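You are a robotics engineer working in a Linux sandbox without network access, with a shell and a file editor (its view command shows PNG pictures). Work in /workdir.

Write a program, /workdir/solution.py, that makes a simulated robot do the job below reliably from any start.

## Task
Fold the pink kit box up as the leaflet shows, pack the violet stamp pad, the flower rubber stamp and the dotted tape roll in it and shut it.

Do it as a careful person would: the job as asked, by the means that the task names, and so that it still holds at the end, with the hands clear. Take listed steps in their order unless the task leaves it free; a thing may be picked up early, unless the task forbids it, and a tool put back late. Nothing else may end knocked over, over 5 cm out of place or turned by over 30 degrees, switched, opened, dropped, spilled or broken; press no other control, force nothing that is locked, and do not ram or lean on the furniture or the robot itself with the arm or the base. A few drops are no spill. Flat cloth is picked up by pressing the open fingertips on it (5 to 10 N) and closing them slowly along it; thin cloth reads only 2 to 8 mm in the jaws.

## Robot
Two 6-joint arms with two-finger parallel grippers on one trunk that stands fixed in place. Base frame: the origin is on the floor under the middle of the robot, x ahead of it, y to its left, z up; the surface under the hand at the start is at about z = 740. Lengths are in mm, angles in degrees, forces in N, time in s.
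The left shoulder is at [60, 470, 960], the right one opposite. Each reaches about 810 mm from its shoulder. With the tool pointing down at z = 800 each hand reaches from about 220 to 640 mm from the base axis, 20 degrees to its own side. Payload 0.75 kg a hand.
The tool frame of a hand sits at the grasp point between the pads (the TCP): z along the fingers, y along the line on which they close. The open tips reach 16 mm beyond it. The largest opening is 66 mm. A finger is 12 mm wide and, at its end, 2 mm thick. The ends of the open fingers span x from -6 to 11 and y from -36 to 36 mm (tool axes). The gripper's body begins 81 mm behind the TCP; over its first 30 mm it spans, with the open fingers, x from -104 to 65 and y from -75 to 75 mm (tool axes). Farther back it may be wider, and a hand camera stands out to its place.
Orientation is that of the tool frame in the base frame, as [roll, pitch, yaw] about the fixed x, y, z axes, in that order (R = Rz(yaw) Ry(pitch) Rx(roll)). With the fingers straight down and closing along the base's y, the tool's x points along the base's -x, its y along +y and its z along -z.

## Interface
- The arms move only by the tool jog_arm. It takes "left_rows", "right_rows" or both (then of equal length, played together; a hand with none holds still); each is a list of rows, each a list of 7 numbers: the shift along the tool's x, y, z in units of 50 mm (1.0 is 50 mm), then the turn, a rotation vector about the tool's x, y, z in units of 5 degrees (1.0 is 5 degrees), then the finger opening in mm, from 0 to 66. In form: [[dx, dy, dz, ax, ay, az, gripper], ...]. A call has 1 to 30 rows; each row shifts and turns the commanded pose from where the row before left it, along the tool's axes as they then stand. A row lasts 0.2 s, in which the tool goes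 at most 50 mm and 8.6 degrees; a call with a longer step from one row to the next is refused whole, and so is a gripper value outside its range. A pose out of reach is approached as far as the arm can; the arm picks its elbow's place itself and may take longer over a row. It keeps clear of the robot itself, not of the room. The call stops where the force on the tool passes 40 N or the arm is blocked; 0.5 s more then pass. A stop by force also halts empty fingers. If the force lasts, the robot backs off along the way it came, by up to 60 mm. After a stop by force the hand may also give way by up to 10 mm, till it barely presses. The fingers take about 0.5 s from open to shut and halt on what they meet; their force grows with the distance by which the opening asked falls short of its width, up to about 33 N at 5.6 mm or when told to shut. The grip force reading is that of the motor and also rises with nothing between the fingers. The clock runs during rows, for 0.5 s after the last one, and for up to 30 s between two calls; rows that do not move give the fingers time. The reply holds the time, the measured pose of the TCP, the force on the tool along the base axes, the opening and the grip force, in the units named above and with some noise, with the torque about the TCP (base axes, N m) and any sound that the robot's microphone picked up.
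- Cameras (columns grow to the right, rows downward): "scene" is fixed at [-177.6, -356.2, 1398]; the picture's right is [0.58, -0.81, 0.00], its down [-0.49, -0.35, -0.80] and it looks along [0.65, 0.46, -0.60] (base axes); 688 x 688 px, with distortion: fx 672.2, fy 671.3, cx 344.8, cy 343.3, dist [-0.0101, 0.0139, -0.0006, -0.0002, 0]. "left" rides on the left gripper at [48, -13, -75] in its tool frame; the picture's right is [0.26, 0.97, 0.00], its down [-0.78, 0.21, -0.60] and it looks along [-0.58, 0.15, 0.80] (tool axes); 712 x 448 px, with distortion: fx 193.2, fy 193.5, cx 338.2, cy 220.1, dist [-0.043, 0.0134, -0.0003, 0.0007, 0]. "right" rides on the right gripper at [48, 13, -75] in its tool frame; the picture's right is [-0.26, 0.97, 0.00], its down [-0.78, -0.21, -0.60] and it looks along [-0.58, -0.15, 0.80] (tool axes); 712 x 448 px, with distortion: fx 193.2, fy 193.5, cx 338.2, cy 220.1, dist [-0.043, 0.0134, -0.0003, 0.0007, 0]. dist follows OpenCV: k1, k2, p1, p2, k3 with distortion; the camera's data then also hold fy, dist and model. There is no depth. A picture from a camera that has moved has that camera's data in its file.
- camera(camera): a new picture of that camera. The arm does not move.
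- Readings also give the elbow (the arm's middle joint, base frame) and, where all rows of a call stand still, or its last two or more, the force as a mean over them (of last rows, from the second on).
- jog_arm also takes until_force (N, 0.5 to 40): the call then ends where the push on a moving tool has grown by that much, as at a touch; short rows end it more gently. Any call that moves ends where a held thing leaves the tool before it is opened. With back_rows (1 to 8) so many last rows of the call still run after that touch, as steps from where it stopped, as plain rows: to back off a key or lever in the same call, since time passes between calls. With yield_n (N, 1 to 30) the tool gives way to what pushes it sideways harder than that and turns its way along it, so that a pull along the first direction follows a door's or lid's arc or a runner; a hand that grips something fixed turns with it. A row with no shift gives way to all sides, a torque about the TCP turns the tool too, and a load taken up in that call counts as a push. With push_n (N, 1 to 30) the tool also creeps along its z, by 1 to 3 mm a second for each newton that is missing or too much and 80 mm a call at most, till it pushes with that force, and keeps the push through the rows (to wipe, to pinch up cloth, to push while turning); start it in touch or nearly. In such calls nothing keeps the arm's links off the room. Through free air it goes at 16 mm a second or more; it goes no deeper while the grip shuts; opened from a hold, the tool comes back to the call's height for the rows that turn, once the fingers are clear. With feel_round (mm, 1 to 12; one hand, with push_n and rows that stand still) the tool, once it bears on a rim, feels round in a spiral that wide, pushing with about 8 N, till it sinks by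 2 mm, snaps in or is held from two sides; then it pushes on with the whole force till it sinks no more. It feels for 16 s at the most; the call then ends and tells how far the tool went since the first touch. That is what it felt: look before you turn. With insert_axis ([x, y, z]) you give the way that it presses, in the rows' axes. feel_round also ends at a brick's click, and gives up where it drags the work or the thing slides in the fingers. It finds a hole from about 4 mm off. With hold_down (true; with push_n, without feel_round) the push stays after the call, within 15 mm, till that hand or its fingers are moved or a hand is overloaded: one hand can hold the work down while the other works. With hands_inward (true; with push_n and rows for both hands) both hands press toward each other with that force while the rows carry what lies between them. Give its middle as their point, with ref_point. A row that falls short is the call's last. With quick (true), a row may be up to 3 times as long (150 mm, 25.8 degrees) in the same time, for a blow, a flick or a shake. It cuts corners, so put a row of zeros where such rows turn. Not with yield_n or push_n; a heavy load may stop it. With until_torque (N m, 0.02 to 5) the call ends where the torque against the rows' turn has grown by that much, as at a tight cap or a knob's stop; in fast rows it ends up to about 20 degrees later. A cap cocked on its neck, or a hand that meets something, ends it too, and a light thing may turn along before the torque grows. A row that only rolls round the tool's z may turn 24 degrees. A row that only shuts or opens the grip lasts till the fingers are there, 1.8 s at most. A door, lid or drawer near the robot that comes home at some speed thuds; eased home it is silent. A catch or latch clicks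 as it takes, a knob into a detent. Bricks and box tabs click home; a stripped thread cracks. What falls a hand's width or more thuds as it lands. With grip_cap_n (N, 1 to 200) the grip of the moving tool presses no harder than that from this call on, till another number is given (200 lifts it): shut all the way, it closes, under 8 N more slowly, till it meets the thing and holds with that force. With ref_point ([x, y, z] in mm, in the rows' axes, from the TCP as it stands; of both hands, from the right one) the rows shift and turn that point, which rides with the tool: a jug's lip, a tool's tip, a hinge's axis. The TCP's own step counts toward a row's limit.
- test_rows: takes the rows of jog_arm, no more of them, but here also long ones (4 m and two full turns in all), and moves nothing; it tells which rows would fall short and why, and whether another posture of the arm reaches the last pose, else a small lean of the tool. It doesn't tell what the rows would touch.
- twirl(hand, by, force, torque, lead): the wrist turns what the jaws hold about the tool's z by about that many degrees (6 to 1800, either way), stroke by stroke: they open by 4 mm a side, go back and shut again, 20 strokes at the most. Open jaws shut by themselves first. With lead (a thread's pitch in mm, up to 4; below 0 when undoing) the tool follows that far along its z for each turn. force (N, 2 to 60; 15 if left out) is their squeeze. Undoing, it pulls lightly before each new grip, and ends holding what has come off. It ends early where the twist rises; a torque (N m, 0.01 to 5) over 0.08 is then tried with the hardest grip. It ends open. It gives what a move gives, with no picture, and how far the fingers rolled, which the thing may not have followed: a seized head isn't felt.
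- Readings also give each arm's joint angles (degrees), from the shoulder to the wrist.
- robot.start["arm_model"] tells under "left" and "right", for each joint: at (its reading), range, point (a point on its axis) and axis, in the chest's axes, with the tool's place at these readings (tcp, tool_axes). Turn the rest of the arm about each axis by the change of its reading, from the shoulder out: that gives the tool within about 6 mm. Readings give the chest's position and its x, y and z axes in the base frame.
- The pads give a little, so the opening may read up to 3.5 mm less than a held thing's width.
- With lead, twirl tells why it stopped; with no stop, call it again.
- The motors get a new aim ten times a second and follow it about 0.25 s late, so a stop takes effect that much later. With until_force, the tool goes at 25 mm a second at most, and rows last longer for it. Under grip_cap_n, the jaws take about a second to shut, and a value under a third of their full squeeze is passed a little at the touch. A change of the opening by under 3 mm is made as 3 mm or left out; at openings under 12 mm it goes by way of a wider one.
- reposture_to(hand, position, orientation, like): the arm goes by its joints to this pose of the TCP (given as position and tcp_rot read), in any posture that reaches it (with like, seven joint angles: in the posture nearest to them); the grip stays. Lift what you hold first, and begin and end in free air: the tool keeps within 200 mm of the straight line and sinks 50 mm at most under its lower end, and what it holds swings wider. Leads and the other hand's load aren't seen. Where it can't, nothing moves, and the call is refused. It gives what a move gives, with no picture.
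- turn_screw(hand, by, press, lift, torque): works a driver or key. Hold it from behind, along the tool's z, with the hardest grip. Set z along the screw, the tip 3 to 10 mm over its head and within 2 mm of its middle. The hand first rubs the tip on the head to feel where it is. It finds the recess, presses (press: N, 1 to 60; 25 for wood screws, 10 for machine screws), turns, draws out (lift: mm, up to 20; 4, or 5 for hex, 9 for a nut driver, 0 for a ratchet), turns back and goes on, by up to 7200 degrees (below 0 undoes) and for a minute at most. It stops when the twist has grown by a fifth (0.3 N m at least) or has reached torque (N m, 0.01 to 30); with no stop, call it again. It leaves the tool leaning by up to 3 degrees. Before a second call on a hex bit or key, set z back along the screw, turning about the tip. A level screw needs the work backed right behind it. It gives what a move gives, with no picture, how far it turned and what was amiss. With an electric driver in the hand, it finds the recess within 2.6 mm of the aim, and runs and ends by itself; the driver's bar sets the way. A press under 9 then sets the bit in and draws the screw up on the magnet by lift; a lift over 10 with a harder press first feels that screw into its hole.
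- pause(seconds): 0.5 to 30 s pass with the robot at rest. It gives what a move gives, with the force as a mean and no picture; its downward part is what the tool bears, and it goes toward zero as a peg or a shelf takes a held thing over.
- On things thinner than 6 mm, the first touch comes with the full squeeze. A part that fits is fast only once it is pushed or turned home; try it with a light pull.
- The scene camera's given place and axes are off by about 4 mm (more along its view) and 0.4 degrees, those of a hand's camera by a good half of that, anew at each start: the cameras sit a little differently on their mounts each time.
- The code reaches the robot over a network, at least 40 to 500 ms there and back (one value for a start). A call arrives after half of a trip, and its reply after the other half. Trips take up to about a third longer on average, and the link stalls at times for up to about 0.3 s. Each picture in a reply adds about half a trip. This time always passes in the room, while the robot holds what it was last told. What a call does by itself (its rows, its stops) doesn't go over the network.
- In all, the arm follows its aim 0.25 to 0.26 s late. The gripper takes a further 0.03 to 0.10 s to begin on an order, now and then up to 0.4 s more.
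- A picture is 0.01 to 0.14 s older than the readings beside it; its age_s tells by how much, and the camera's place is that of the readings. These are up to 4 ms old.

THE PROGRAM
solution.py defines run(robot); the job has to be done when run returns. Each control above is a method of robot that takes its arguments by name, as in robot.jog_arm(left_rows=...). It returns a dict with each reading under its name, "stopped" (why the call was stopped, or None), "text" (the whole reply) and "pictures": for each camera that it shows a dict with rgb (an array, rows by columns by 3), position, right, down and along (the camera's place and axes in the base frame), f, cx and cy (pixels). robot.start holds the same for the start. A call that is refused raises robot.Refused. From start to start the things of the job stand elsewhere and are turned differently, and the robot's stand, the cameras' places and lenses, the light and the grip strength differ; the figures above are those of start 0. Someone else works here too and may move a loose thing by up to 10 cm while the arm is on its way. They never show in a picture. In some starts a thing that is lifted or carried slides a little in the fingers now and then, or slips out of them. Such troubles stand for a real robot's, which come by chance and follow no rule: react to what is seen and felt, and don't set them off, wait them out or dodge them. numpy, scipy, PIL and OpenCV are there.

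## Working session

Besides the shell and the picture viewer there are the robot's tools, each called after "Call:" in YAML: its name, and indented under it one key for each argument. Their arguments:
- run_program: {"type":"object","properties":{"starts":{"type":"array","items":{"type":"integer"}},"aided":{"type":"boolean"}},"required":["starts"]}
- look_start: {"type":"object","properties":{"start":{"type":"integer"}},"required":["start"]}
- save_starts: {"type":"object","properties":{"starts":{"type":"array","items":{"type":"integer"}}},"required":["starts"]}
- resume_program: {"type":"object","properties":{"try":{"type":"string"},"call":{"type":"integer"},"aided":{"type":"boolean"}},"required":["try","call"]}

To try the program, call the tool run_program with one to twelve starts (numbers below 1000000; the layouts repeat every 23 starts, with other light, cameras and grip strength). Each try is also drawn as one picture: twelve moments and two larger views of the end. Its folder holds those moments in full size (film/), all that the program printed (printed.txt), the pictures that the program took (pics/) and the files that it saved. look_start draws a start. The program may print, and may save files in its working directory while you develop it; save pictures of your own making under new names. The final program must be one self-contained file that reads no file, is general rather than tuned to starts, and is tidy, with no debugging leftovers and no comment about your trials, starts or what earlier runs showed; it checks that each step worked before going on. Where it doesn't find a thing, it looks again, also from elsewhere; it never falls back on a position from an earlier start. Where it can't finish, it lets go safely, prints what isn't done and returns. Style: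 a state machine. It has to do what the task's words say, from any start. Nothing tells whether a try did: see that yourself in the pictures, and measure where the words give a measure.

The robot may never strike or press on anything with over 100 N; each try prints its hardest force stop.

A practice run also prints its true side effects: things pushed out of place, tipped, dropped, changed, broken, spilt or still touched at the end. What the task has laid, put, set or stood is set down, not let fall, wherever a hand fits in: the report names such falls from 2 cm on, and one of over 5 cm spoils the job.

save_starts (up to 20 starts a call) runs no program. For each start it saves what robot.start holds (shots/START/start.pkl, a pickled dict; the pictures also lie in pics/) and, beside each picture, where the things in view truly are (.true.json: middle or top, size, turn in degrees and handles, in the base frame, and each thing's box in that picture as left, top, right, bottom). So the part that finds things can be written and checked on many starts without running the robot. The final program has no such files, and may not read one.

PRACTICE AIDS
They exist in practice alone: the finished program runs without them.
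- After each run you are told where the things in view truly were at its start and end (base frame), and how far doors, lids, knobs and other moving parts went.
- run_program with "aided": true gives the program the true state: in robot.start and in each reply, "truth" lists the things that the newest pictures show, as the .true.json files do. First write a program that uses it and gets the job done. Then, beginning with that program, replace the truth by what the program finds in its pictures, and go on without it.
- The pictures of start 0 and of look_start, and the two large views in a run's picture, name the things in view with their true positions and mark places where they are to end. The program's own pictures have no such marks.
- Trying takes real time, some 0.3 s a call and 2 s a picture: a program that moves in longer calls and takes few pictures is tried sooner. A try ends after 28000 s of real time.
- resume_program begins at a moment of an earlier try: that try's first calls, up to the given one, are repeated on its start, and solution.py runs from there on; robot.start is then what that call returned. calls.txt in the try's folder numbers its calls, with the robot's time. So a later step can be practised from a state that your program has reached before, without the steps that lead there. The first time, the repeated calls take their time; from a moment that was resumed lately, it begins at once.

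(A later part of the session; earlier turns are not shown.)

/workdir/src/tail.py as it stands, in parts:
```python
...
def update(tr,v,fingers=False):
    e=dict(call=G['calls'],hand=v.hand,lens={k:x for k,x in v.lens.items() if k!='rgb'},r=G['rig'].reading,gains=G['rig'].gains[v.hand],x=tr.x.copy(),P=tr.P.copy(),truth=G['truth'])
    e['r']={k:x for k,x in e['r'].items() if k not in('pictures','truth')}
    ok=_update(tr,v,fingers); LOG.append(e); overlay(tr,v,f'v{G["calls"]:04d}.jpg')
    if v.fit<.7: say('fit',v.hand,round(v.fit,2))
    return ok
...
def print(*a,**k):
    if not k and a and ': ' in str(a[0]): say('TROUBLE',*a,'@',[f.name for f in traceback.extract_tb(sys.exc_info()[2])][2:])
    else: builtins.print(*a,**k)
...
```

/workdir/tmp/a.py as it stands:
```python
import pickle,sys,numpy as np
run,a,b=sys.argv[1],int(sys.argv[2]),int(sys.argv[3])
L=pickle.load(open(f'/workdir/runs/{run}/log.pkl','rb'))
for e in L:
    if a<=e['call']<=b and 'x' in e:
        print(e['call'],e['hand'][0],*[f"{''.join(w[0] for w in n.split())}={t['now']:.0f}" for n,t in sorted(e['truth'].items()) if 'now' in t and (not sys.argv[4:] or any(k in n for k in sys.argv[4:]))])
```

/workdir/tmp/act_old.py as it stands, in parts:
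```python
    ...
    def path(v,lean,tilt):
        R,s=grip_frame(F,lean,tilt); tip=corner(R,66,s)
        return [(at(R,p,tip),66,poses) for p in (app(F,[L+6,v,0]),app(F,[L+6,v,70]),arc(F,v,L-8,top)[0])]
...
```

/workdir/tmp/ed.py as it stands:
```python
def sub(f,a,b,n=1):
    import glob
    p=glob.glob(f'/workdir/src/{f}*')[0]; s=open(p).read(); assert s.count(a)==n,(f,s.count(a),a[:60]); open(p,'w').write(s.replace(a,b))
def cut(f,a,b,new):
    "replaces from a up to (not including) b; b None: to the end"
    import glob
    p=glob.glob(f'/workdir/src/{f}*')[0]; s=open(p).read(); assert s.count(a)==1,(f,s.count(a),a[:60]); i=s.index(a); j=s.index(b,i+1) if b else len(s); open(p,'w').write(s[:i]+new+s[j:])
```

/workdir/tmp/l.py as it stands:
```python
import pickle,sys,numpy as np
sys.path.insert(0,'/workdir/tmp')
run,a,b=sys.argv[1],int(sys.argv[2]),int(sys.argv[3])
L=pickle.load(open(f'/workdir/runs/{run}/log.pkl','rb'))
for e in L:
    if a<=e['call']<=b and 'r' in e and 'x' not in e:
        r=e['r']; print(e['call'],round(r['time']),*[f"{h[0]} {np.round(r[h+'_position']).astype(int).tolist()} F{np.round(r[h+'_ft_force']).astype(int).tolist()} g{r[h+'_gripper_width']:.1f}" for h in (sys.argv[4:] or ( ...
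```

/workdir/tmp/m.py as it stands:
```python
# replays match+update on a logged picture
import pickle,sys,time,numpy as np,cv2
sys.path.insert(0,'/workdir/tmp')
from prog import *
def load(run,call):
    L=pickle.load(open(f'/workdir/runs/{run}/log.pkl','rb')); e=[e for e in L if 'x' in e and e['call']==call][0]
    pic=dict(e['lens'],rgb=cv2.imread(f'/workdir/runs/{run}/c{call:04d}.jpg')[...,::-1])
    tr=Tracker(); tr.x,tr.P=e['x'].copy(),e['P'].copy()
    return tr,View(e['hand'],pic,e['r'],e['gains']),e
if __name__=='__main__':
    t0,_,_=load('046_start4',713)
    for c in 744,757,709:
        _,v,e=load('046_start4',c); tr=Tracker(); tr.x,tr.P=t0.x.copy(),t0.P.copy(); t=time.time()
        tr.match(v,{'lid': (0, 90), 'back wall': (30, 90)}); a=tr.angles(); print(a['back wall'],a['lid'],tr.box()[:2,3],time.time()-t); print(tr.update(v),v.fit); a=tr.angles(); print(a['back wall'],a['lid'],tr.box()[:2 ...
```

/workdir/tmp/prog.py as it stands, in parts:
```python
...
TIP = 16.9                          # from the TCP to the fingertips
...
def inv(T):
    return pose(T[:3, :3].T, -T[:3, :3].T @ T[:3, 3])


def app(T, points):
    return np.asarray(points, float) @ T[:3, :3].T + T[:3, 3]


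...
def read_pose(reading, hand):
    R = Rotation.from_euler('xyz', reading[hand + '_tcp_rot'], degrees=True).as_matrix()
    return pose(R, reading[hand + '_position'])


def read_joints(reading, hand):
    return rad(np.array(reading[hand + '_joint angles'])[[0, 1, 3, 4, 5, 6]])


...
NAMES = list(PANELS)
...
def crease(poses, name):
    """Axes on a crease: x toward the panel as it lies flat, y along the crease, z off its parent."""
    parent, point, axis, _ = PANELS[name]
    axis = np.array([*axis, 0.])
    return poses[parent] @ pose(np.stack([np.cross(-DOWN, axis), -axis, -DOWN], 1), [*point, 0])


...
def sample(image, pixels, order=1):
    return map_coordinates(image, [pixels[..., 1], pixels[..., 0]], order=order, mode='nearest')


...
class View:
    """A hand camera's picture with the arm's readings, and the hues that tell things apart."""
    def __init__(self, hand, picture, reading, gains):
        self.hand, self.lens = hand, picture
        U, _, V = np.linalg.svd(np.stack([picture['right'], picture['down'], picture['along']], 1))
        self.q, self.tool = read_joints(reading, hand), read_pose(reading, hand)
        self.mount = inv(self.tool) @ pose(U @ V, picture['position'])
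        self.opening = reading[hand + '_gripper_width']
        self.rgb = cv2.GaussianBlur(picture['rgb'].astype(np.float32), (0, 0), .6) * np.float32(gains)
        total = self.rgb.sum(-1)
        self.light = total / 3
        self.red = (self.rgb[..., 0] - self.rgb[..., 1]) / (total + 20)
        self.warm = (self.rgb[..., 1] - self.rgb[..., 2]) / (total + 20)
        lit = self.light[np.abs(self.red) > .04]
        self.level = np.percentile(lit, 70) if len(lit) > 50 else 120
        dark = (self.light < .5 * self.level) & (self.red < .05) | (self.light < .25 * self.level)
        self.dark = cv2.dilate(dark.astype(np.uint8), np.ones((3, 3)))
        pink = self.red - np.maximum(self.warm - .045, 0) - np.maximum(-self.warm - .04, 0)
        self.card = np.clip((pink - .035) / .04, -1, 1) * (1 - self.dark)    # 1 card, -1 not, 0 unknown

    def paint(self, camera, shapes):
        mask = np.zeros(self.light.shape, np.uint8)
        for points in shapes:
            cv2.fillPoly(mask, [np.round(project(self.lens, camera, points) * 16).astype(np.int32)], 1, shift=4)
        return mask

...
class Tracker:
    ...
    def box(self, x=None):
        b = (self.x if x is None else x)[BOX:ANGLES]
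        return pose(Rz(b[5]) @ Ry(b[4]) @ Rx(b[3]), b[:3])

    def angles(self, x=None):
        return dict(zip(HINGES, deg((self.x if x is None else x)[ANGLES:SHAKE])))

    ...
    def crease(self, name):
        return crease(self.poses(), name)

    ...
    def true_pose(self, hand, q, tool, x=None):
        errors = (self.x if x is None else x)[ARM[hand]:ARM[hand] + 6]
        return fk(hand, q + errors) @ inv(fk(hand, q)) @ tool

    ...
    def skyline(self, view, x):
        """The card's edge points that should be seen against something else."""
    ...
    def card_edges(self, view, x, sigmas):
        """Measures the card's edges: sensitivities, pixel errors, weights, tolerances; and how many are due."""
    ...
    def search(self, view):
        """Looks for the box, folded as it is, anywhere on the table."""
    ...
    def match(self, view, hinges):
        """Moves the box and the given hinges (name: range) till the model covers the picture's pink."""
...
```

View /workdir/tmp/v.png

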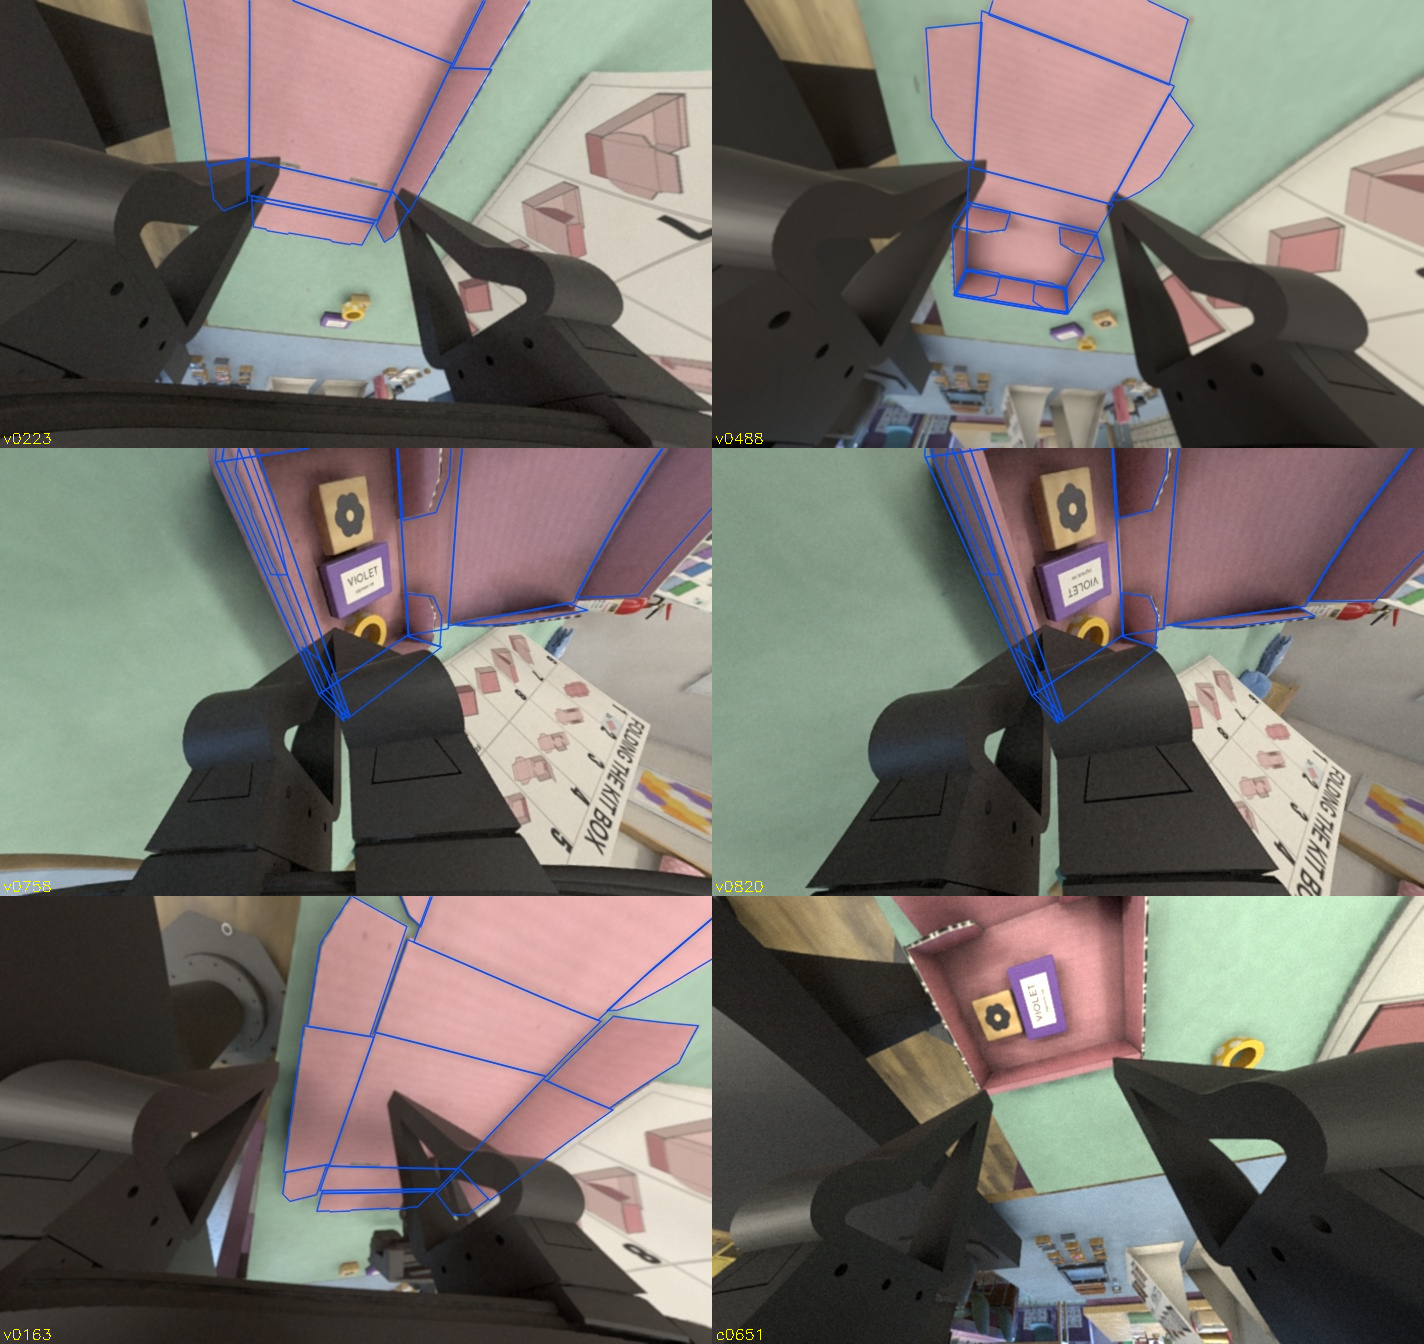

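```bash
cd /workdir && cat > tmp/t.py <<'E'
import pickle,sys
run=sys.argv[1]; L=pickle.load(open(f'/workdir/runs/{run}/log.pkl','rb'))
for e in L:
    if e['call'] in map(int,sys.argv[2:]) and 'r' in e and 'x' not in e: print(e['call'],'\n'.join(l for l in e['r']['text'].splitlines() if not l.startswith(('left_','right_','chest','time')))[:600], e['r']['left_position'], e['r']['right_position'])
E
python3 tmp/t.py 053_start4 164 165 166; python3 - <<'E'
import pickle,numpy as np,cv2,glob,sys
sys.path.insert(0,'/workdir/tmp')
from prog import *
ims=[]
for s in (1,5,0,2,7,3):
    f=sorted(glob.glob(f'/workdir/runs/053_start{s}/m*.pkl'),key=lambda p:int(p.split('/m')[-1][:-4]))[1]
    d=pickle.load(open(f,'rb')); t=d['table']; print(s,t['edge'],np.round(t['hue'],3))
    im=np.zeros(t['top'].shape+(3,),np.uint8); im[t['top']]=(0,140,0); im[t['taken']]=(0,0,255); im[t['to_leaflet']==0]=255
    im[int((t['edge']-120)/4)]=(255,255,0); ims.append(im)
cv2.imwrite('/workdir/tmp/v.png',np.vstack([np.hstack(ims[:3]),np.hstack(ims[3:])]))
L=pickle.load(open('/workdir/runs/053_start5/log.pkl','rb'))
for e in L:
    if 'item' in e and e['item']=='rubber stamp' and e['call']<110: print(e['call'],np.round(e['out'][0],2),e['out'][1] is not None and np.round(e['out'][1]),e['truth'] and (e['truth']['centre'],e['truth']['yaw']))
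E
python3 tmp/l.py 053_start5 58 68 right
```

```text
164 left hand out of reach, approached as far as the arm can: row 4 (row 4: the arm would meet the robot's body; short by 6.0 mm and 0.0 degrees)
left joints allow a turn about the tool's z of: [160.0, -180.0] [257.1, 154.0, 777.1] [422.9, 56.8, 764.0]
165 left hand out of reach, approached as far as the arm can: row 1 (row 1: the arm would meet the robot's body; short by 14.0 mm and 1.0 degrees)
left joints allow a turn about the tool's z of: [160.0, -180.0] [256.9, 154.1, 776.9] [422.9, 56.8, 764.0]
166 left joints allow a turn about the tool's z of: [160.0, -180.0] [256.8, 154.3, 776.7] [422.9, 56.8, 763.9]
1 254.0 [-0.049  0.052]
5 212.0 [-0.055  0.052]
0 224.0 [-0.057  0.053]
2 220.0 [-0.055  0.053]
7 212.0 [-0.046  0.051]
3 252.0 [-0.052  0.053]
41 0 False ([359.0, -169.0, 749.0], -69.0)
43 0.7 [ 360. -167.  111.] ([359.0, -169.0, 749.0], -69.0)
62 0.7 [ 360. -167.  111.] ([359.0, -169.0, 749.0], -69.0)
71 0 False ([409.0, -124.0, 749.0], -70.0)
73 0.33 [ 410. -122.  109.] ([409.0, -124.0, 749.0], -70.0)
76 0.71 [ 410. -122.  109.] ([409.0, -124.0, 749.0], -70.0)
89 0.99 [ 188. -198.  135.] ([540.0, -226.0, 749.0], -179.0)
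58 135 r [525, -319, 959] F[0, 1, -4] g66.0
60 141 r [353, -146, 846] F[5, 5, -3] g66.0
61 143 r [353, -146, 830] F[1, 0, 3] g66.0
63 145 r [359, -166, 784] F[1, 0, 3] g60.1
64 147 r [361, -167, 767] F[-6, -6, 20] g58.3
65 152 r [362, -166, 767] F[-6, -6, 18] g58.9
66 153 r [366, -164, 769] F[0, -1, -4] g59.8
67 155 r [366, -166, 798] F[1, 2, -5] g60.1
68 157 r [366, -166, 848] F[0, 0, -6] g60.1
```

View /workdir/tmp/v.png

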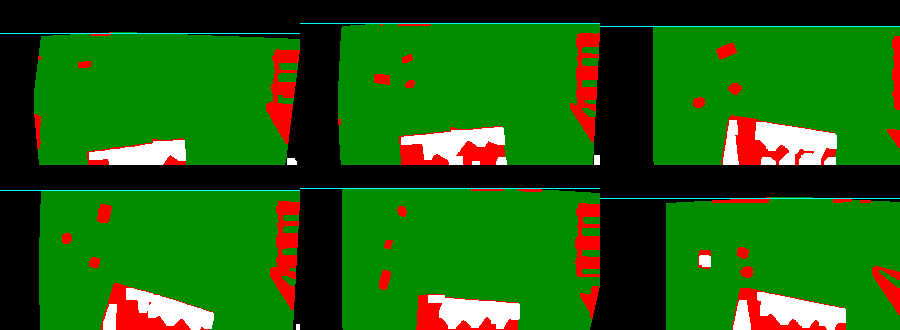

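```bash
cd /workdir && python3 - <<'E'
import pickle,glob,re,numpy as np
for run in sorted(glob.glob('runs/053_*')+glob.glob('runs/04[67]_*')):
    L=pickle.load(open(run+'/log.pkl','rb')); out=[]; low=None
    for e in L:
        if 'r' in e and 'x' not in e:
            r=e['r']
            for l in r['text'].splitlines():
                if 'out of reach' in l:
                    m=re.search(r'row \d+: ([^;]*); short by ([\d.]+)',l); h=l.split()[0]
                    out.append((e['call'],h[0],m and m.group(1)[-22:],m and m.group(2),np.round(r[h+'_position']).astype(int).tolist()))
            p=r.get('left_position')
            if p and p[2]<772 and abs(r['left_gripper_width']-64)<3 and (low is None or p[0]<low[0]): low=p
    print(run[5:],low,len(out),out[:3])
E
cat > tmp/d.py <<'E'
from m import *
for run,c in ('053_start0',758),('053_start2',820),('053_start0',767):
    tr,v,e=load(run,c); x=tr.x.copy()
    ok=tr.update(v); print(ok,v.fit,np.round(tr.x[24:26]-x[24:26],1),{k:round(a) for k,a in tr.angles().items()})
    pts,pix,nor,sl,pan,num=tr.skyline(v,tr.x); J,err,w,tol,due=tr.card_edges(v,tr.x,.3); print(due,len(err),Counter(zip([NAMES[p] for p in pan],num%20)))
    for n in set(num):
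        k=num==n; i=np.where(k)[0][k.sum()//2]; line=pix[i]+nor[i]*np.arange(-6,7,2.)[:,None]
        print(NAMES[n//20],n%20,np.round(sample(v.red,line)*100).astype(int),sample(v.dark,line,0))
E
cd tmp && python3 d.py
```

```text
046_start4 [264.6, 146.1, 763.3] 1 [(166, 'l', " meet the robot's body", '7.0', [265, 142, 772])]
047_start1 [270.7, 142.2, 765.4] 0 []
047_start13 [249.6, 143.5, 767.5] 1 [(544, 'l', " meet the robot's body", '25.0', [253, 142, 759])]
047_start7 [264.8, 161.1, 767.4] 0 []
053_start0 [264.0, 156.4, 767.2] 0 []
053_start1 [268.9, 150.1, 763.2] 1 [(166, 'l', " meet the robot's body", '4.0', [266, 144, 775])]
053_start2 [272.7, 152.7, 765.1] 0 []
053_start3 [264.4, 151.4, 761.6] 1 [(191, 'l', " meet the robot's body", '5.0', [258, 150, 775])]
053_start4 [265.1, 150.9, 763.6] 20 [(164, 'l', " meet the robot's body", '6.0', [257, 154, 777]), (165, 'l', " meet the robot's body", '14.0', [257, 154, 777]), (167, 'l', " meet the robot's body", '16.0', [251, 152, 776])]
053_start5 [253.9, 131.4, 768.1] 9 [(181, 'l', " meet the robot's body", '3.0', [254, 131, 768]), (182, 'l', " meet the robot's body", '3.0', [254, 131, 768]), (183, 'l', " meet the robot's body", '4.0', [254, 131, 768])]
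053_start6 [260.9, 147.4, 757.4] 1 [(224, 'l', " meet the robot's body", '8.0', [259, 142, 776])]
053_start7 [264.1, 166.2, 769.9] 0 []
False 0.41818181818181815 [0. 0.] {'right side': 90, 'left side': 90, 'right back ear': 89, 'left back ear': 88, 'right front ear': 90, 'left front ear': 90, 'front wall': 89, 'wall top': 87, 'inner wall': 92, 'back wall': 41, 'lid': -2, 'right wing': 105, 'left wing': 89, 'flap': 79}
83 29 Counter({('base', np.int64(0)): 36, ('front wall', np.int64(2)): 36, ('right side', np.int64(1)): 27, ('right wing', np.int64(4)): 11, ('flap', np.int64(2)): 11, ('front wall', np.int64(1)): 9, ('flap', np.int64(1)): 8, ('right wing', np.int64(5)): 6, ('right wing', np.int64(3)): 5, ('right back ear', np.int64(1)): 4, ('lid', np.int64(1)): 3, ('right wing', np.int64(2)): 3, ('front wall', np.int64(3)): 2, ('back wall', np.int64(1)): 2, ('right wing', np.int64(1)): 2, ('left front ear', np.int64(4)): 1, ('wall top', np.int64(2)): 1, ('back wall', np.int64(2)): 1, ('lid', np.int64(2)): 1, ('right wing', np.int64(0)): 1})
base 0 [ 6  7  7  6  7  2 -5] [0 0 0 0 0 1 1]
front wall 1 [-3 -1  0  1 -2 -2  0] [1 1 1 1 1 1 1]
front wall 2 [ 6  6  5  6  3 -3 -6] [0 0 0 0 1 1 1]
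front wall 3 [ 6  6  6  6  6  4 -1] [0 0 0 0 0 0 0]
right side 1 [ 0 -1 -1  0  0  0  0] [1 1 1 1 1 1 1]
flap 1 [13 14 14 14  8  1  1] [0 0 0 0 0 0 0]
flap 2 [13 12 12 12 12 12 12] [0 0 0 0 0 0 0]
wall top 2 [0 0 0 0 1 1 2] [1 1 1 1 1 1 1]
right back ear 1 [-4 -5 -6 -5 -5 -6 -6] [0 0 0 0 0 0 0]
back wall 1 [ 1 -4 -6 -5 -5 -5 -5] [0 0 0 0 0 0 0]
back wall 2 [ 0 -5 -6 -6 -5 -5 -5] [0 0 0 0 0 0 0]
lid 1 [11 11  7 -1 -5 -6 -5] [0 0 0 0 0 0 0]
lid 2 [12 12 12 11  8  2  0] [0 0 0 0 0 0 0]
right wing 0 [11 12 10  1 -4 -6 -6] [0 0 0 0 0 0 0]
right wing 1 [13 11 10 -1 -5 -5 -5] [0 0 0 1 0 0 0]
right wing 2 [13 13 10  2 -5 -5 -6] [0 0 0 1 0 0 0]
right wing 3 [13 14 13  7  2  1  1] [0 0 0 1 1 0 0]
right wing 4 [19 13 13 10  3 -3 -6] [1 0 0 0 0 0 0]
right wing 5 [10  4  2  2  2  3 10] [0 0 0 0 0 0 0]
left front ear 4 [6 6 6 6 6 6 6] [0 0 0 0 0 0 0]
True 0.6666666666666666 [-0.4  0.1] {'right side': 90, 'left side': 90, 'right back ear': 90, 'left back ear': 88, 'right front ear': 89, 'left front ear': 90, 'front wall': 89, 'wall top': 87, 'inner wall': 92, 'back wall': 41, 'lid': 4, 'right wing': 104, 'left wing': 95, 'flap': 81}
41 32 Counter({('base', np.int64(0)): 36, ('front wall', np.int64(2)): 36, ('right side', np.int64(1)): 27, ('right wing', np.int64(4)): 11, ('front wall', np.int64(1)): 9, ('flap', np.int64(1)): 8, ('flap', np.int64(2)): 6, ('right wing', np.int64(3)): 5, ('right wing', np.int64(5)): 5, ('right back ear', np.int64(1)): 4, ('right front ear', np.int64(4)): 3, ('lid', np.int64(1)): 3, ('right wing', np.int64(2)): 3, ('back wall', np.int64(1)): 2, ('right wing', np.int64(1)): 2, ('right side', np.int64(0)): 1, ('left front ear', np.int64(3)): 1, ('wall top', np.int64(2)): 1, ('back wall', np.int64(2)): 1, ('lid', np.int64(2)): 1, ('right wing', np.int64(0)): 1})
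base 0 [ 6  4  0 -7 -4 -6 -5] [0 1 1 1 1 1 1]
front wall 1 [ 0  0  0  0  1  0 -1] [1 1 1 1 1 1 1]
front wall 2 [ 6  1 -5 -5 -6 -6 -6] [1 1 1 1 1 1 1]
right side 0 [ 0  0  0 -1 -1  1  0] [1 1 1 1 1 1 1]
right side 1 [1 1 2 2 3 2 1] [1 1 1 1 1 1 1]
flap 1 [14 15 10  2  2  3  2] [0 0 0 0 0 0 0]
flap 2 [15 15 14 13 14 13 13] [0 0 0 0 0 0 0]
wall top 2 [ 0  0  0  0  0 -1  0] [1 1 1 1 1 1 1]
right back ear 1 [18 16 16  6 -3 -5 -5] [0 0 0 0 0 0 0]
back wall 1 [12 13 12  3 -4 -5 -5] [0 0 0 0 0 0 0]
back wall 2 [10 12 14 11  3 -3 -4] [0 0 0 0 0 0 0]
lid 1 [13 14 12  2 -4 -5 -5] [0 0 0 0 0 0 0]
lid 2 [12 12 11  4  0  0  1] [0 0 0 0 0 0 0]
right front ear 4 [ 1  2  0  0  0  0 -1] [1 1 1 1 1 1 1]
right wing 0 [14 14 13  6 -3 -5 -5] [0 0 0 0 0 0 0]
right wing 1 [12 13 11  2 -4 -5 -5] [0 0 0 0 0 0 0]
right wing 2 [14 13 11  5 -4 -5 -5] [0 0 0 1 0 0 0]
right wing 3 [14 14 12  6 -2 -5 -6] [0 0 0 0 0 0 0]
right wing 4 [13 13 11  7 -1 -5 -6] [0 0 0 0 1 0 0]
right wing 5 [ 7 13 12  4  1  1  0] [0 0 0 0 0 0 0]
left front ear 3 [ 6  5  4  2 -3 -4 -4] [0 1 1 1 1 1 1]
False 0.34 [0. 0.] {'right side': 90, 'left side': 90, 'right back ear': 89, 'left back ear': 88, 'right front ear': 90, 'left front ear': 90, 'front wall': 89, 'wall top': 87, 'inner wall': 92, 'back wall': 40, 'lid': -1, 'right wing': 105, 'left wing': 89, 'flap': 79}
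75 27 Counter({('base', np.int64(0)): 36, ('front wall', np.int64(2)): 36, ('right side', np.int64(1)): 27, ('right wing', np.int64(4)): 11, ('flap', np.int64(2)): 10, ('front wall', np.int64(1)): 9, ('flap', np.int64(1)): 8, ('right wing', np.int64(5)): 6, ('right wing', np.int64(3)): 5, ('right back ear', np.int64(1)): 4, ('front wall', np.int64(3)): 3, ('lid', np.int64(1)): 3, ('right wing', np.int64(2)): 3, ('left front ear', np.int64(4)): 2, ('back wall', np.int64(1)): 2, ('right wing', np.int64(1)): 2, ('wall top', np.int64(2)): 1, ('back wall', np.int64(2)): 1, ('lid', np.int64(2)): 1, ('right wing', np.int64(0)): 1})
base 0 [ 6  6  6  7  7  1 -6] [0 0 0 0 0 1 1]
front wall 1 [ 0  1  1  0 -2 -1  0] [1 1 1 1 1 1 1]
front wall 2 [ 7  7  7  5  1 -4 -6] [0 0 0 0 1 1 1]
front wall 3 [ 7  7  6  6  5  1 -4] [0 0 0 0 0 0 0]
right side 1 [ 0  0 -1  0 -1  0  0] [1 1 1 1 1 1 1]
flap 1 [14 14 14 14  5  2  5] [0 0 0 0 0 0 0]
flap 2 [13 12 12 12 12 12 12] [0 0 0 0 0 0 0]
wall top 2 [-1 -2 -2 -2 -2 -1  2] [1 1 1 1 1 1 1]
right back ear 1 [-4 -5 -6 -5 -5 -5 -5] [0 0 0 0 0 0 0]
back wall 1 [ 0 -5 -6 -6 -6 -6 -5] [0 0 0 0 0 0 0]
back wall 2 [-1 -5 -6 -5 -5 -5 -5] [0 0 0 0 0 0 0]
lid 1 [11 11  6 -1 -5 -6 -6] [0 0 0 0 0 0 0]
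lid 2 [12 13 12 10  3  1  0] [0 0 0 0 0 0 0]
right wing 0 [10 11  8  0 -4 -6 -6] [0 0 0 0 0 0 0]
right wing 1 [12 12  8 -2 -5 -6 -6] [0 0 1 1 0 0 0]
right wing 2 [13 13  8  0 -4 -5 -6] [0 0 1 1 0 0 0]
right wing 3 [14 13 11  4  1  1  1] [0 0 0 1 1 0 0]
right wing 4 [18 13 13  9  2 -4 -5] [0 0 0 0 0 0 0]
right wing 5 [11  4  2  2  1  1  6] [0 0 0 0 0 0 0]
left front ear 4 [6 6 6 6 7 6 6] [0 0 0 0 0 0 0]
```

```bash
cd /workdir && for d in runs/053_*; do echo $d $(stat -c %y $d/calls.txt | cut -c12-19) $(ls $d/c0*.jpg | head -1 | xargs stat -c %y | cut -c12-19) $(ls $d/c[0-9]*.jpg | tail -1 | xargs stat -c %y | cut -c12-19) $(ls $d/c[0-9]*.jpg | wc -l); done; df -h /workdir | tail -1; du -sh runs; python3 tmp/a.py 053_start0 630 800 flap | awk '{printf "%s ", $0} END {print ""}'; python3 tmp/a.py 053_start7 665 800 flap | awk '{printf "%s ", $0} END {print ""}'; grep -h -A3 "right wing" runs/04[3-6]*/dev.txt | grep -E "sweep|rw" | head; grep -h -B1 "insp.*rw" runs/04[0-6]*/dev.txt | grep -A1 sweep | grep -v "^--" | paste - - | cut -c1-80
```

```text
runs/053_start0 00:00:00 21:49:15 22:38:53 123
runs/053_start1 00:00:00 21:49:41 22:39:19 177
runs/053_start2 00:00:00 21:49:16 22:48:25 144
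runs/053_start3 00:00:00 21:49:45 22:20:55 110
runs/053_start4 00:00:00 21:49:49 22:02:39 40
runs/053_start5 00:00:00 21:49:16 23:43:01 136
runs/053_start6 00:00:00 21:49:20 22:21:12 95
runs/053_start7 00:00:00 21:49:51 22:44:28 135
/dev/vda        252G  4.2G   77G   6% /
2.6G	runs
635 l f=78 637 l f=78 648 l f=78 658 l f=63 681 l f=64 685 r 705 r 730 r 752 r 755 r f=64 758 r 764 r f=64 767 r 773 r f=64 776 r 782 r f=64 785 r 791 r f=64 794 r 
671 l f=76 673 l f=76 685 l 695 l f=70 718 l f=70 722 r 742 r 763 r 784 r 787 r f=70 790 r 
466  insp [393, -64, -4]  rw 0/0.1
486  insp [394, -66, -1]  rw 15/12.7
509  sweep 149	511  insp [394, -65, -1]  rw 94/93.2
```

```bash
cd /workdir/tmp && cat > d.py <<'E'
from m import *
def show(run,a,b,name):
    L=pickle.load(open(f'/workdir/runs/{run}/log.pkl','rb')); tr=None
    for e in L:
        if not a<=e['call']<=b: continue
        if 'x' in e:
            tr,v,_=load(run,e['call']); tr.update(v)
        elif 'r' in e and tr and 'left_position' in e['r']:
            r=e['r']; T=tr.true_pose('left',read_joints(r,'left'),read_pose(r,'left')); F=tr.crease(name); M=inv(F)@T
            tips=app(M,[[3,33,TIP],[3,-33,TIP]]); tip=tips[tips[:,0].argmax()]
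            if tip[2]<25 and tip[0]<0: print(run[-1],name,e['call'],np.round(tip,1),round(deg(np.arctan2(tip[2],tip[0]))),np.round(F[:3,:3].T@r['left_ft_force']))
for s,a,b in (7,524,549),(0,470,493): show(f'053_start{s}',a,b,'left wing')
for s,a,b in (7,571,620),(0,516,565),(1,462,510): show(f'053_start{s}',a,b,'right wing')
show('046_start4',487,511,'right wing')
E
python3 d.py; grep -n "'right wing'" ../runs/046_start4/*.py 2>/dev/null | head -5; ls ../runs/046_start4 | grep -v -E "^[cvm][0-9]"
```

```text
7 left wing 540 [  -8.2 -213.3   24. ] 109 [10. -5.  6.]
7 left wing 541 [ -19.9 -213.3   15. ] 143 [ 7. -5.  6.]
7 left wing 542 [ -21.5 -213.2   13. ] 149 [ 3. -1.  4.]
0 left wing 485 [ -21.9 -212.5   17.3] 142 [ 6. -4.  6.]
0 left wing 486 [ -23.6 -212.6   15.7] 146 [ 3. -1.  3.]
7 right wing 588 [-20.  206.8  24. ] 130 [10. -4. -0.]
7 right wing 589 [-20.8 206.9  24.2] 131 [ 4. -1.  1.]
7 right wing 612 [-26.9 206.3  10. ] 160 [ 2. -2.  7.]
7 right wing 613 [-28.5 206.4   7.3] 166 [ 1. -1.  5.]
0 right wing 533 [-18.4 207.8  24.8] 127 [10. -3.  1.]
0 right wing 557 [-25.7 208.7   9.1] 160 [ 0. -1.  7.]
0 right wing 558 [-26.4 208.6   6.6] 166 [ 1. -1.  5.]
1 right wing 480 [-18.6 208.4  24.7] 127 [ 7. -2.  2.]
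1 right wing 481 [-19.1 208.4  24.9] 127 [ 4. -1. -0.]
1 right wing 502 [-25.5 208.5  10.1] 158 [2. 0. 7.]
1 right wing 503 [-26.4 208.2   7.5] 164 [0. 1. 5.]
4 right wing 501 [-22.6 206.7  20.8] 137 [3. 1. 7.]
4 right wing 502 [-26.3 206.3  15.4] 150 [1. 1. 4.]
196:    'right wing': ('lid', (87, 0), (0, -1), WING),
202:DEPTH = {'right side': 49.5, 'left side': 49.5, 'right wing': 41, 'left wing': 41, 'flap': 41, 'wall top': 54.1}
1600:    'right wing': dict(seen=((0, 195), 0), pry=(18, 218, 1), sweep=(215, 10, 20, 1), least=86.5, wanted=91,
1752:    for name, angle in ('back wall', 88), ('lid', 89), ('flap', 88), ('left wing', 89), ('right wing', 89):
1792:    'fold the right wing': (fold_panel, 'right wing'),
calls.txt
dev.txt
film
film.png
log.pkl
pics
printed.txt
solution.py
```

```bash
cd /workdir && python3 tmp/t.py 053_start7 586 587 588 589 590 611 612; python3 tmp/l.py 053_start7 585 590;  python3 tmp/l.py 053_start7 610 613; sed -n 587,590p runs/053_start7/calls.txt | cut -c1-200; python3 - <<'E'
import pickle,glob,re,collections
C=collections.Counter()
for run in sorted(glob.glob('/workdir/runs/053_*')):
    for e in pickle.load(open(run+'/log.pkl','rb')):
        if 'r' in e and 'x' not in e:
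            for l in e['r']['text'].splitlines():
                if not re.match(r'(left_|right_|chest|time|left joints|right joints)',l): C[re.sub(r'[-\d.]+','#',l)[:170]]+=1
for k,v in C.most_common(14): print(v,k)
E
```

```text
586 left joints allow a turn about the tool's z of: [100.0, -240.0] [510.6, 137.3, 774.0] [353.7, 90.6, 762.3]
587 left joints allow a turn about the tool's z of: [100.0, -240.0] [450.9, 138.0, 800.7] [353.5, 90.5, 762.3]
588 left joints allow a turn about the tool's z of: [100.0, -240.0] [438.5, 138.1, 792.2] [353.5, 90.5, 762.3]
589  [437.7, 138.3, 792.3] [353.3, 90.3, 762.3]
590 left joints allow a turn about the tool's z of: [100.0, -240.0] [468.9, 137.7, 797.5] [353.4, 90.3, 762.3]
611 left joints allow a turn about the tool's z of: [100.0, -240.0] [478.5, 138.5, 799.2] [350.9, 89.2, 762.5]
612 left joints allow a turn about the tool's z of: [100.0, -240.0] [431.5, 137.4, 778.8] [350.8, 89.1, 762.4]
586 1482 l [511, 137, 774] F[4, 0, 3] g65.5 r [354, 91, 762] F[1, 2, 23] g11.8
587 1489 l [451, 138, 801] F[12, -4, 0] g66.0 r [354, 90, 762] F[2, 3, 23] g11.8
588 1492 l [438, 138, 792] F[10, -4, 0] g65.8 r [354, 90, 762] F[3, 3, 24] g11.8
589 1522 l [438, 138, 792] F[4, -1, 1] g66.0 r [353, 90, 762] F[3, 4, 24] g11.8
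590 1525 l [469, 138, 798] F[-11, 6, 1] g65.5 r [353, 90, 762] F[2, 3, 24] g11.8
611 1580 l [478, 138, 799] F[2, -1, 3] g65.5 r [351, 89, 762] F[5, 12, 21] g11.8
612 1586 l [432, 137, 779] F[2, -2, 7] g65.5 r [351, 89, 762] F[5, 10, 22] g11.8
613 1617 l [430, 138, 776] F[1, -1, 5] g66.0 r [351, 89, 762] F[4, 6, 21] g11.8
587 1489.3 s jog_arm
588 1491.6 s jog_arm
589 1522.5 s pause
590 1525.4 s jog_arm
32 left hand out of reach, approached as far as the arm can: row # (row #: the arm would meet the robot's body; short by # mm and # degrees)
6 stopped in row # (right hand): the held thing left the tool; the commanded pose is now the measured one
4 heard: click, click
```

```bash
cd /workdir/tmp && cp prog.py prog_old.py && cat > e.py <<'E'
from ed import *
cut('2_',"        dark = (self.light < .5","\n    def paint","""        grey = (self.red > -.035) & (self.red < .05)
        dark = (self.light < .5 * self.level) & grey | (self.light < .2 * self.level)
        dark = cv2.morphologyEx(np.uint8(dark), cv2.MORPH_CLOSE, np.ones((2, 2)))
        self.dark = cv2.dilate(cv2.morphologyEx(dark, cv2.MORPH_OPEN, np.ones((3, 3))), np.ones((3, 3)))
        self.pink = self.red - np.maximum(self.warm - .06, 0)
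        pink = self.red - np.maximum(self.warm - .045, 0) - np.maximum(-self.warm - .04, 0)
        self.card = np.clip((pink - .035) / .04, -1, 1) * (1 - self.dark)    # 1 card, -1 not, 0 unknown
""") if 0 else None
E
grep -n "dark = (self.light" ../src/*.py
cat > d.py <<'E'
import m,prog,sys,random
from m import *
base=View.__init__
def variant(k):
    def init(self,*a):
        base(self,*a)
        if k>=1:
            grey=(self.red>-.035)&(self.red<.05)
            dark=np.uint8((self.light<.5*self.level)&grey|(self.light<.2*self.level))
            self.dark=cv2.dilate(cv2.morphologyEx(dark,cv2.MORPH_OPEN,np.ones((3,3))),np.ones((3,3)))
        if k>=2: self.red=self.red-np.maximum(self.warm-.06,0)
    View.__init__=init
cases=[('053_start0',c) for c in (758,767,776,785,794,427,658)]+[('053_start2',c) for c in (820,446,562,587)]+[('053_start1',c) for c in (136,165,400,447)]+[('053_start3',c) for c in (100,163)]+[('053_start7',556),('053_start7',790)]
ims=[]
for run,c in cases:
    out=[]
    for k in range(3):
        variant(k); tr,v,e=load(run,c); x=tr.x.copy(); tr.update(v)
        T=inv(tr.box())@tr.true_pose(v.hand,v.q,v.tool); out.append(f'{v.fit:.2f} {np.round(T[:3,3],1)}')
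        if k==1 and c in (758,427,136,100): im=v.rgb.clip(0,255).astype(np.uint8)[...,::-1].copy(); im[v.dark>0,0]=200; ims.append(im[::2,::2])
    print(run[-1],c,*out)
cv2.imwrite('v.png',np.vstack([np.hstack(ims[:2]),np.hstack(ims[2:4])]))
E
python3 d.py
```

```text
../src/2_vision.py:81:        dark = (self.light < .5 * self.level) & (self.red < .05) | (self.light < .25 * self.level)
0 758 0.42 [  4.1 -76.   86.7] 0.48 [  4.1 -76.   86.7] 0.42 [  4.1 -76.   86.7]
0 767 0.34 [  2.1 -76.4  84.4] 0.48 [  2.1 -76.4  84.4] 0.48 [  2.1 -76.4  84.4]
0 776 0.45 [  3.4 -77.3  85.6] 0.50 [  3.4 -77.3  85.6] 0.48 [  3.4 -77.3  85.6]
0 785 0.46 [  3.8 -76.2  85.5] 0.50 [  3.8 -76.2  85.5] 0.50 [  6.6 -72.7  84.2]
0 794 0.57 [  3.3 -73.1  84.3] 0.51 [  1.9 -72.7  84.5] 0.54 [  1.6 -72.7  84.3]
0 427 0.57 [  8.8 216.1  51.6] 0.56 [  8.8 216.1  51.6] 0.56 [  8.8 216.1  51.6]
0 658 0.69 [ -3.8 176.5 182.9] 0.70 [ -3.6 176.5 182.6] 0.70 [ -3.6 176.5 182.6]
2 820 0.67 [  2.6 -76.9  85.8] 0.58 [  2.4 -78.1  85.1] 0.59 [  2.4 -78.2  85.2]
2 446 0.58 [  5.1 211.5  49.5] 0.58 [  5.  211.6  49.5] 0.58 [  5.  211.6  49.5]
2 562 0.69 [  5.9 214.2  49.9] 0.56 [  6.2 214.6  50. ] 0.56 [  6.3 214.6  50. ]
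2 587 0.62 [ 97.  216.3  27.7] 0.62 [ 97.  216.3  27.7] 0.62 [ 97.  216.3  27.7]
1 136 0.61 [-113.5   38.1   31.8] 0.52 [-112.9   37.3   31.7] 0.62 [-113.7   38.6   31.9]
1 165 0.65 [-123.8   44.3   51.3] 0.61 [-123.8   44.4   51.3] 0.82 [-123.8   44.3   51.3]
1 400 0.65 [-103.   214.6   31.8] 0.65 [-103.   214.6   31.8] 0.65 [-103.   214.6   31.8]
1 447 0.71 [100.5 214.4  28.5] 0.71 [100.5 214.4  28.5] 0.71 [100.5 214.4  28.5]
3 100 0.61 [   4.9 -145.9   55.5] 0.61 [   5.2 -145.9   55.3] 0.84 [   5.1 -145.9   55.4]
3 163 0.63 [-113.3   39.6   32. ] 0.64 [-113.3   39.7   32.1] 0.67 [-112.9   40.    32. ]
7 556 0.69 [102.2 215.7  31.8] 0.69 [102.2 215.7  31.8] 0.69 [102.2 215.7  31.8]
7 790 0.76 [  1.1 -75.7  85.9] 0.64 [  1.2 -76.   85.3] 0.63 [  1.2 -76.   85.3]
```

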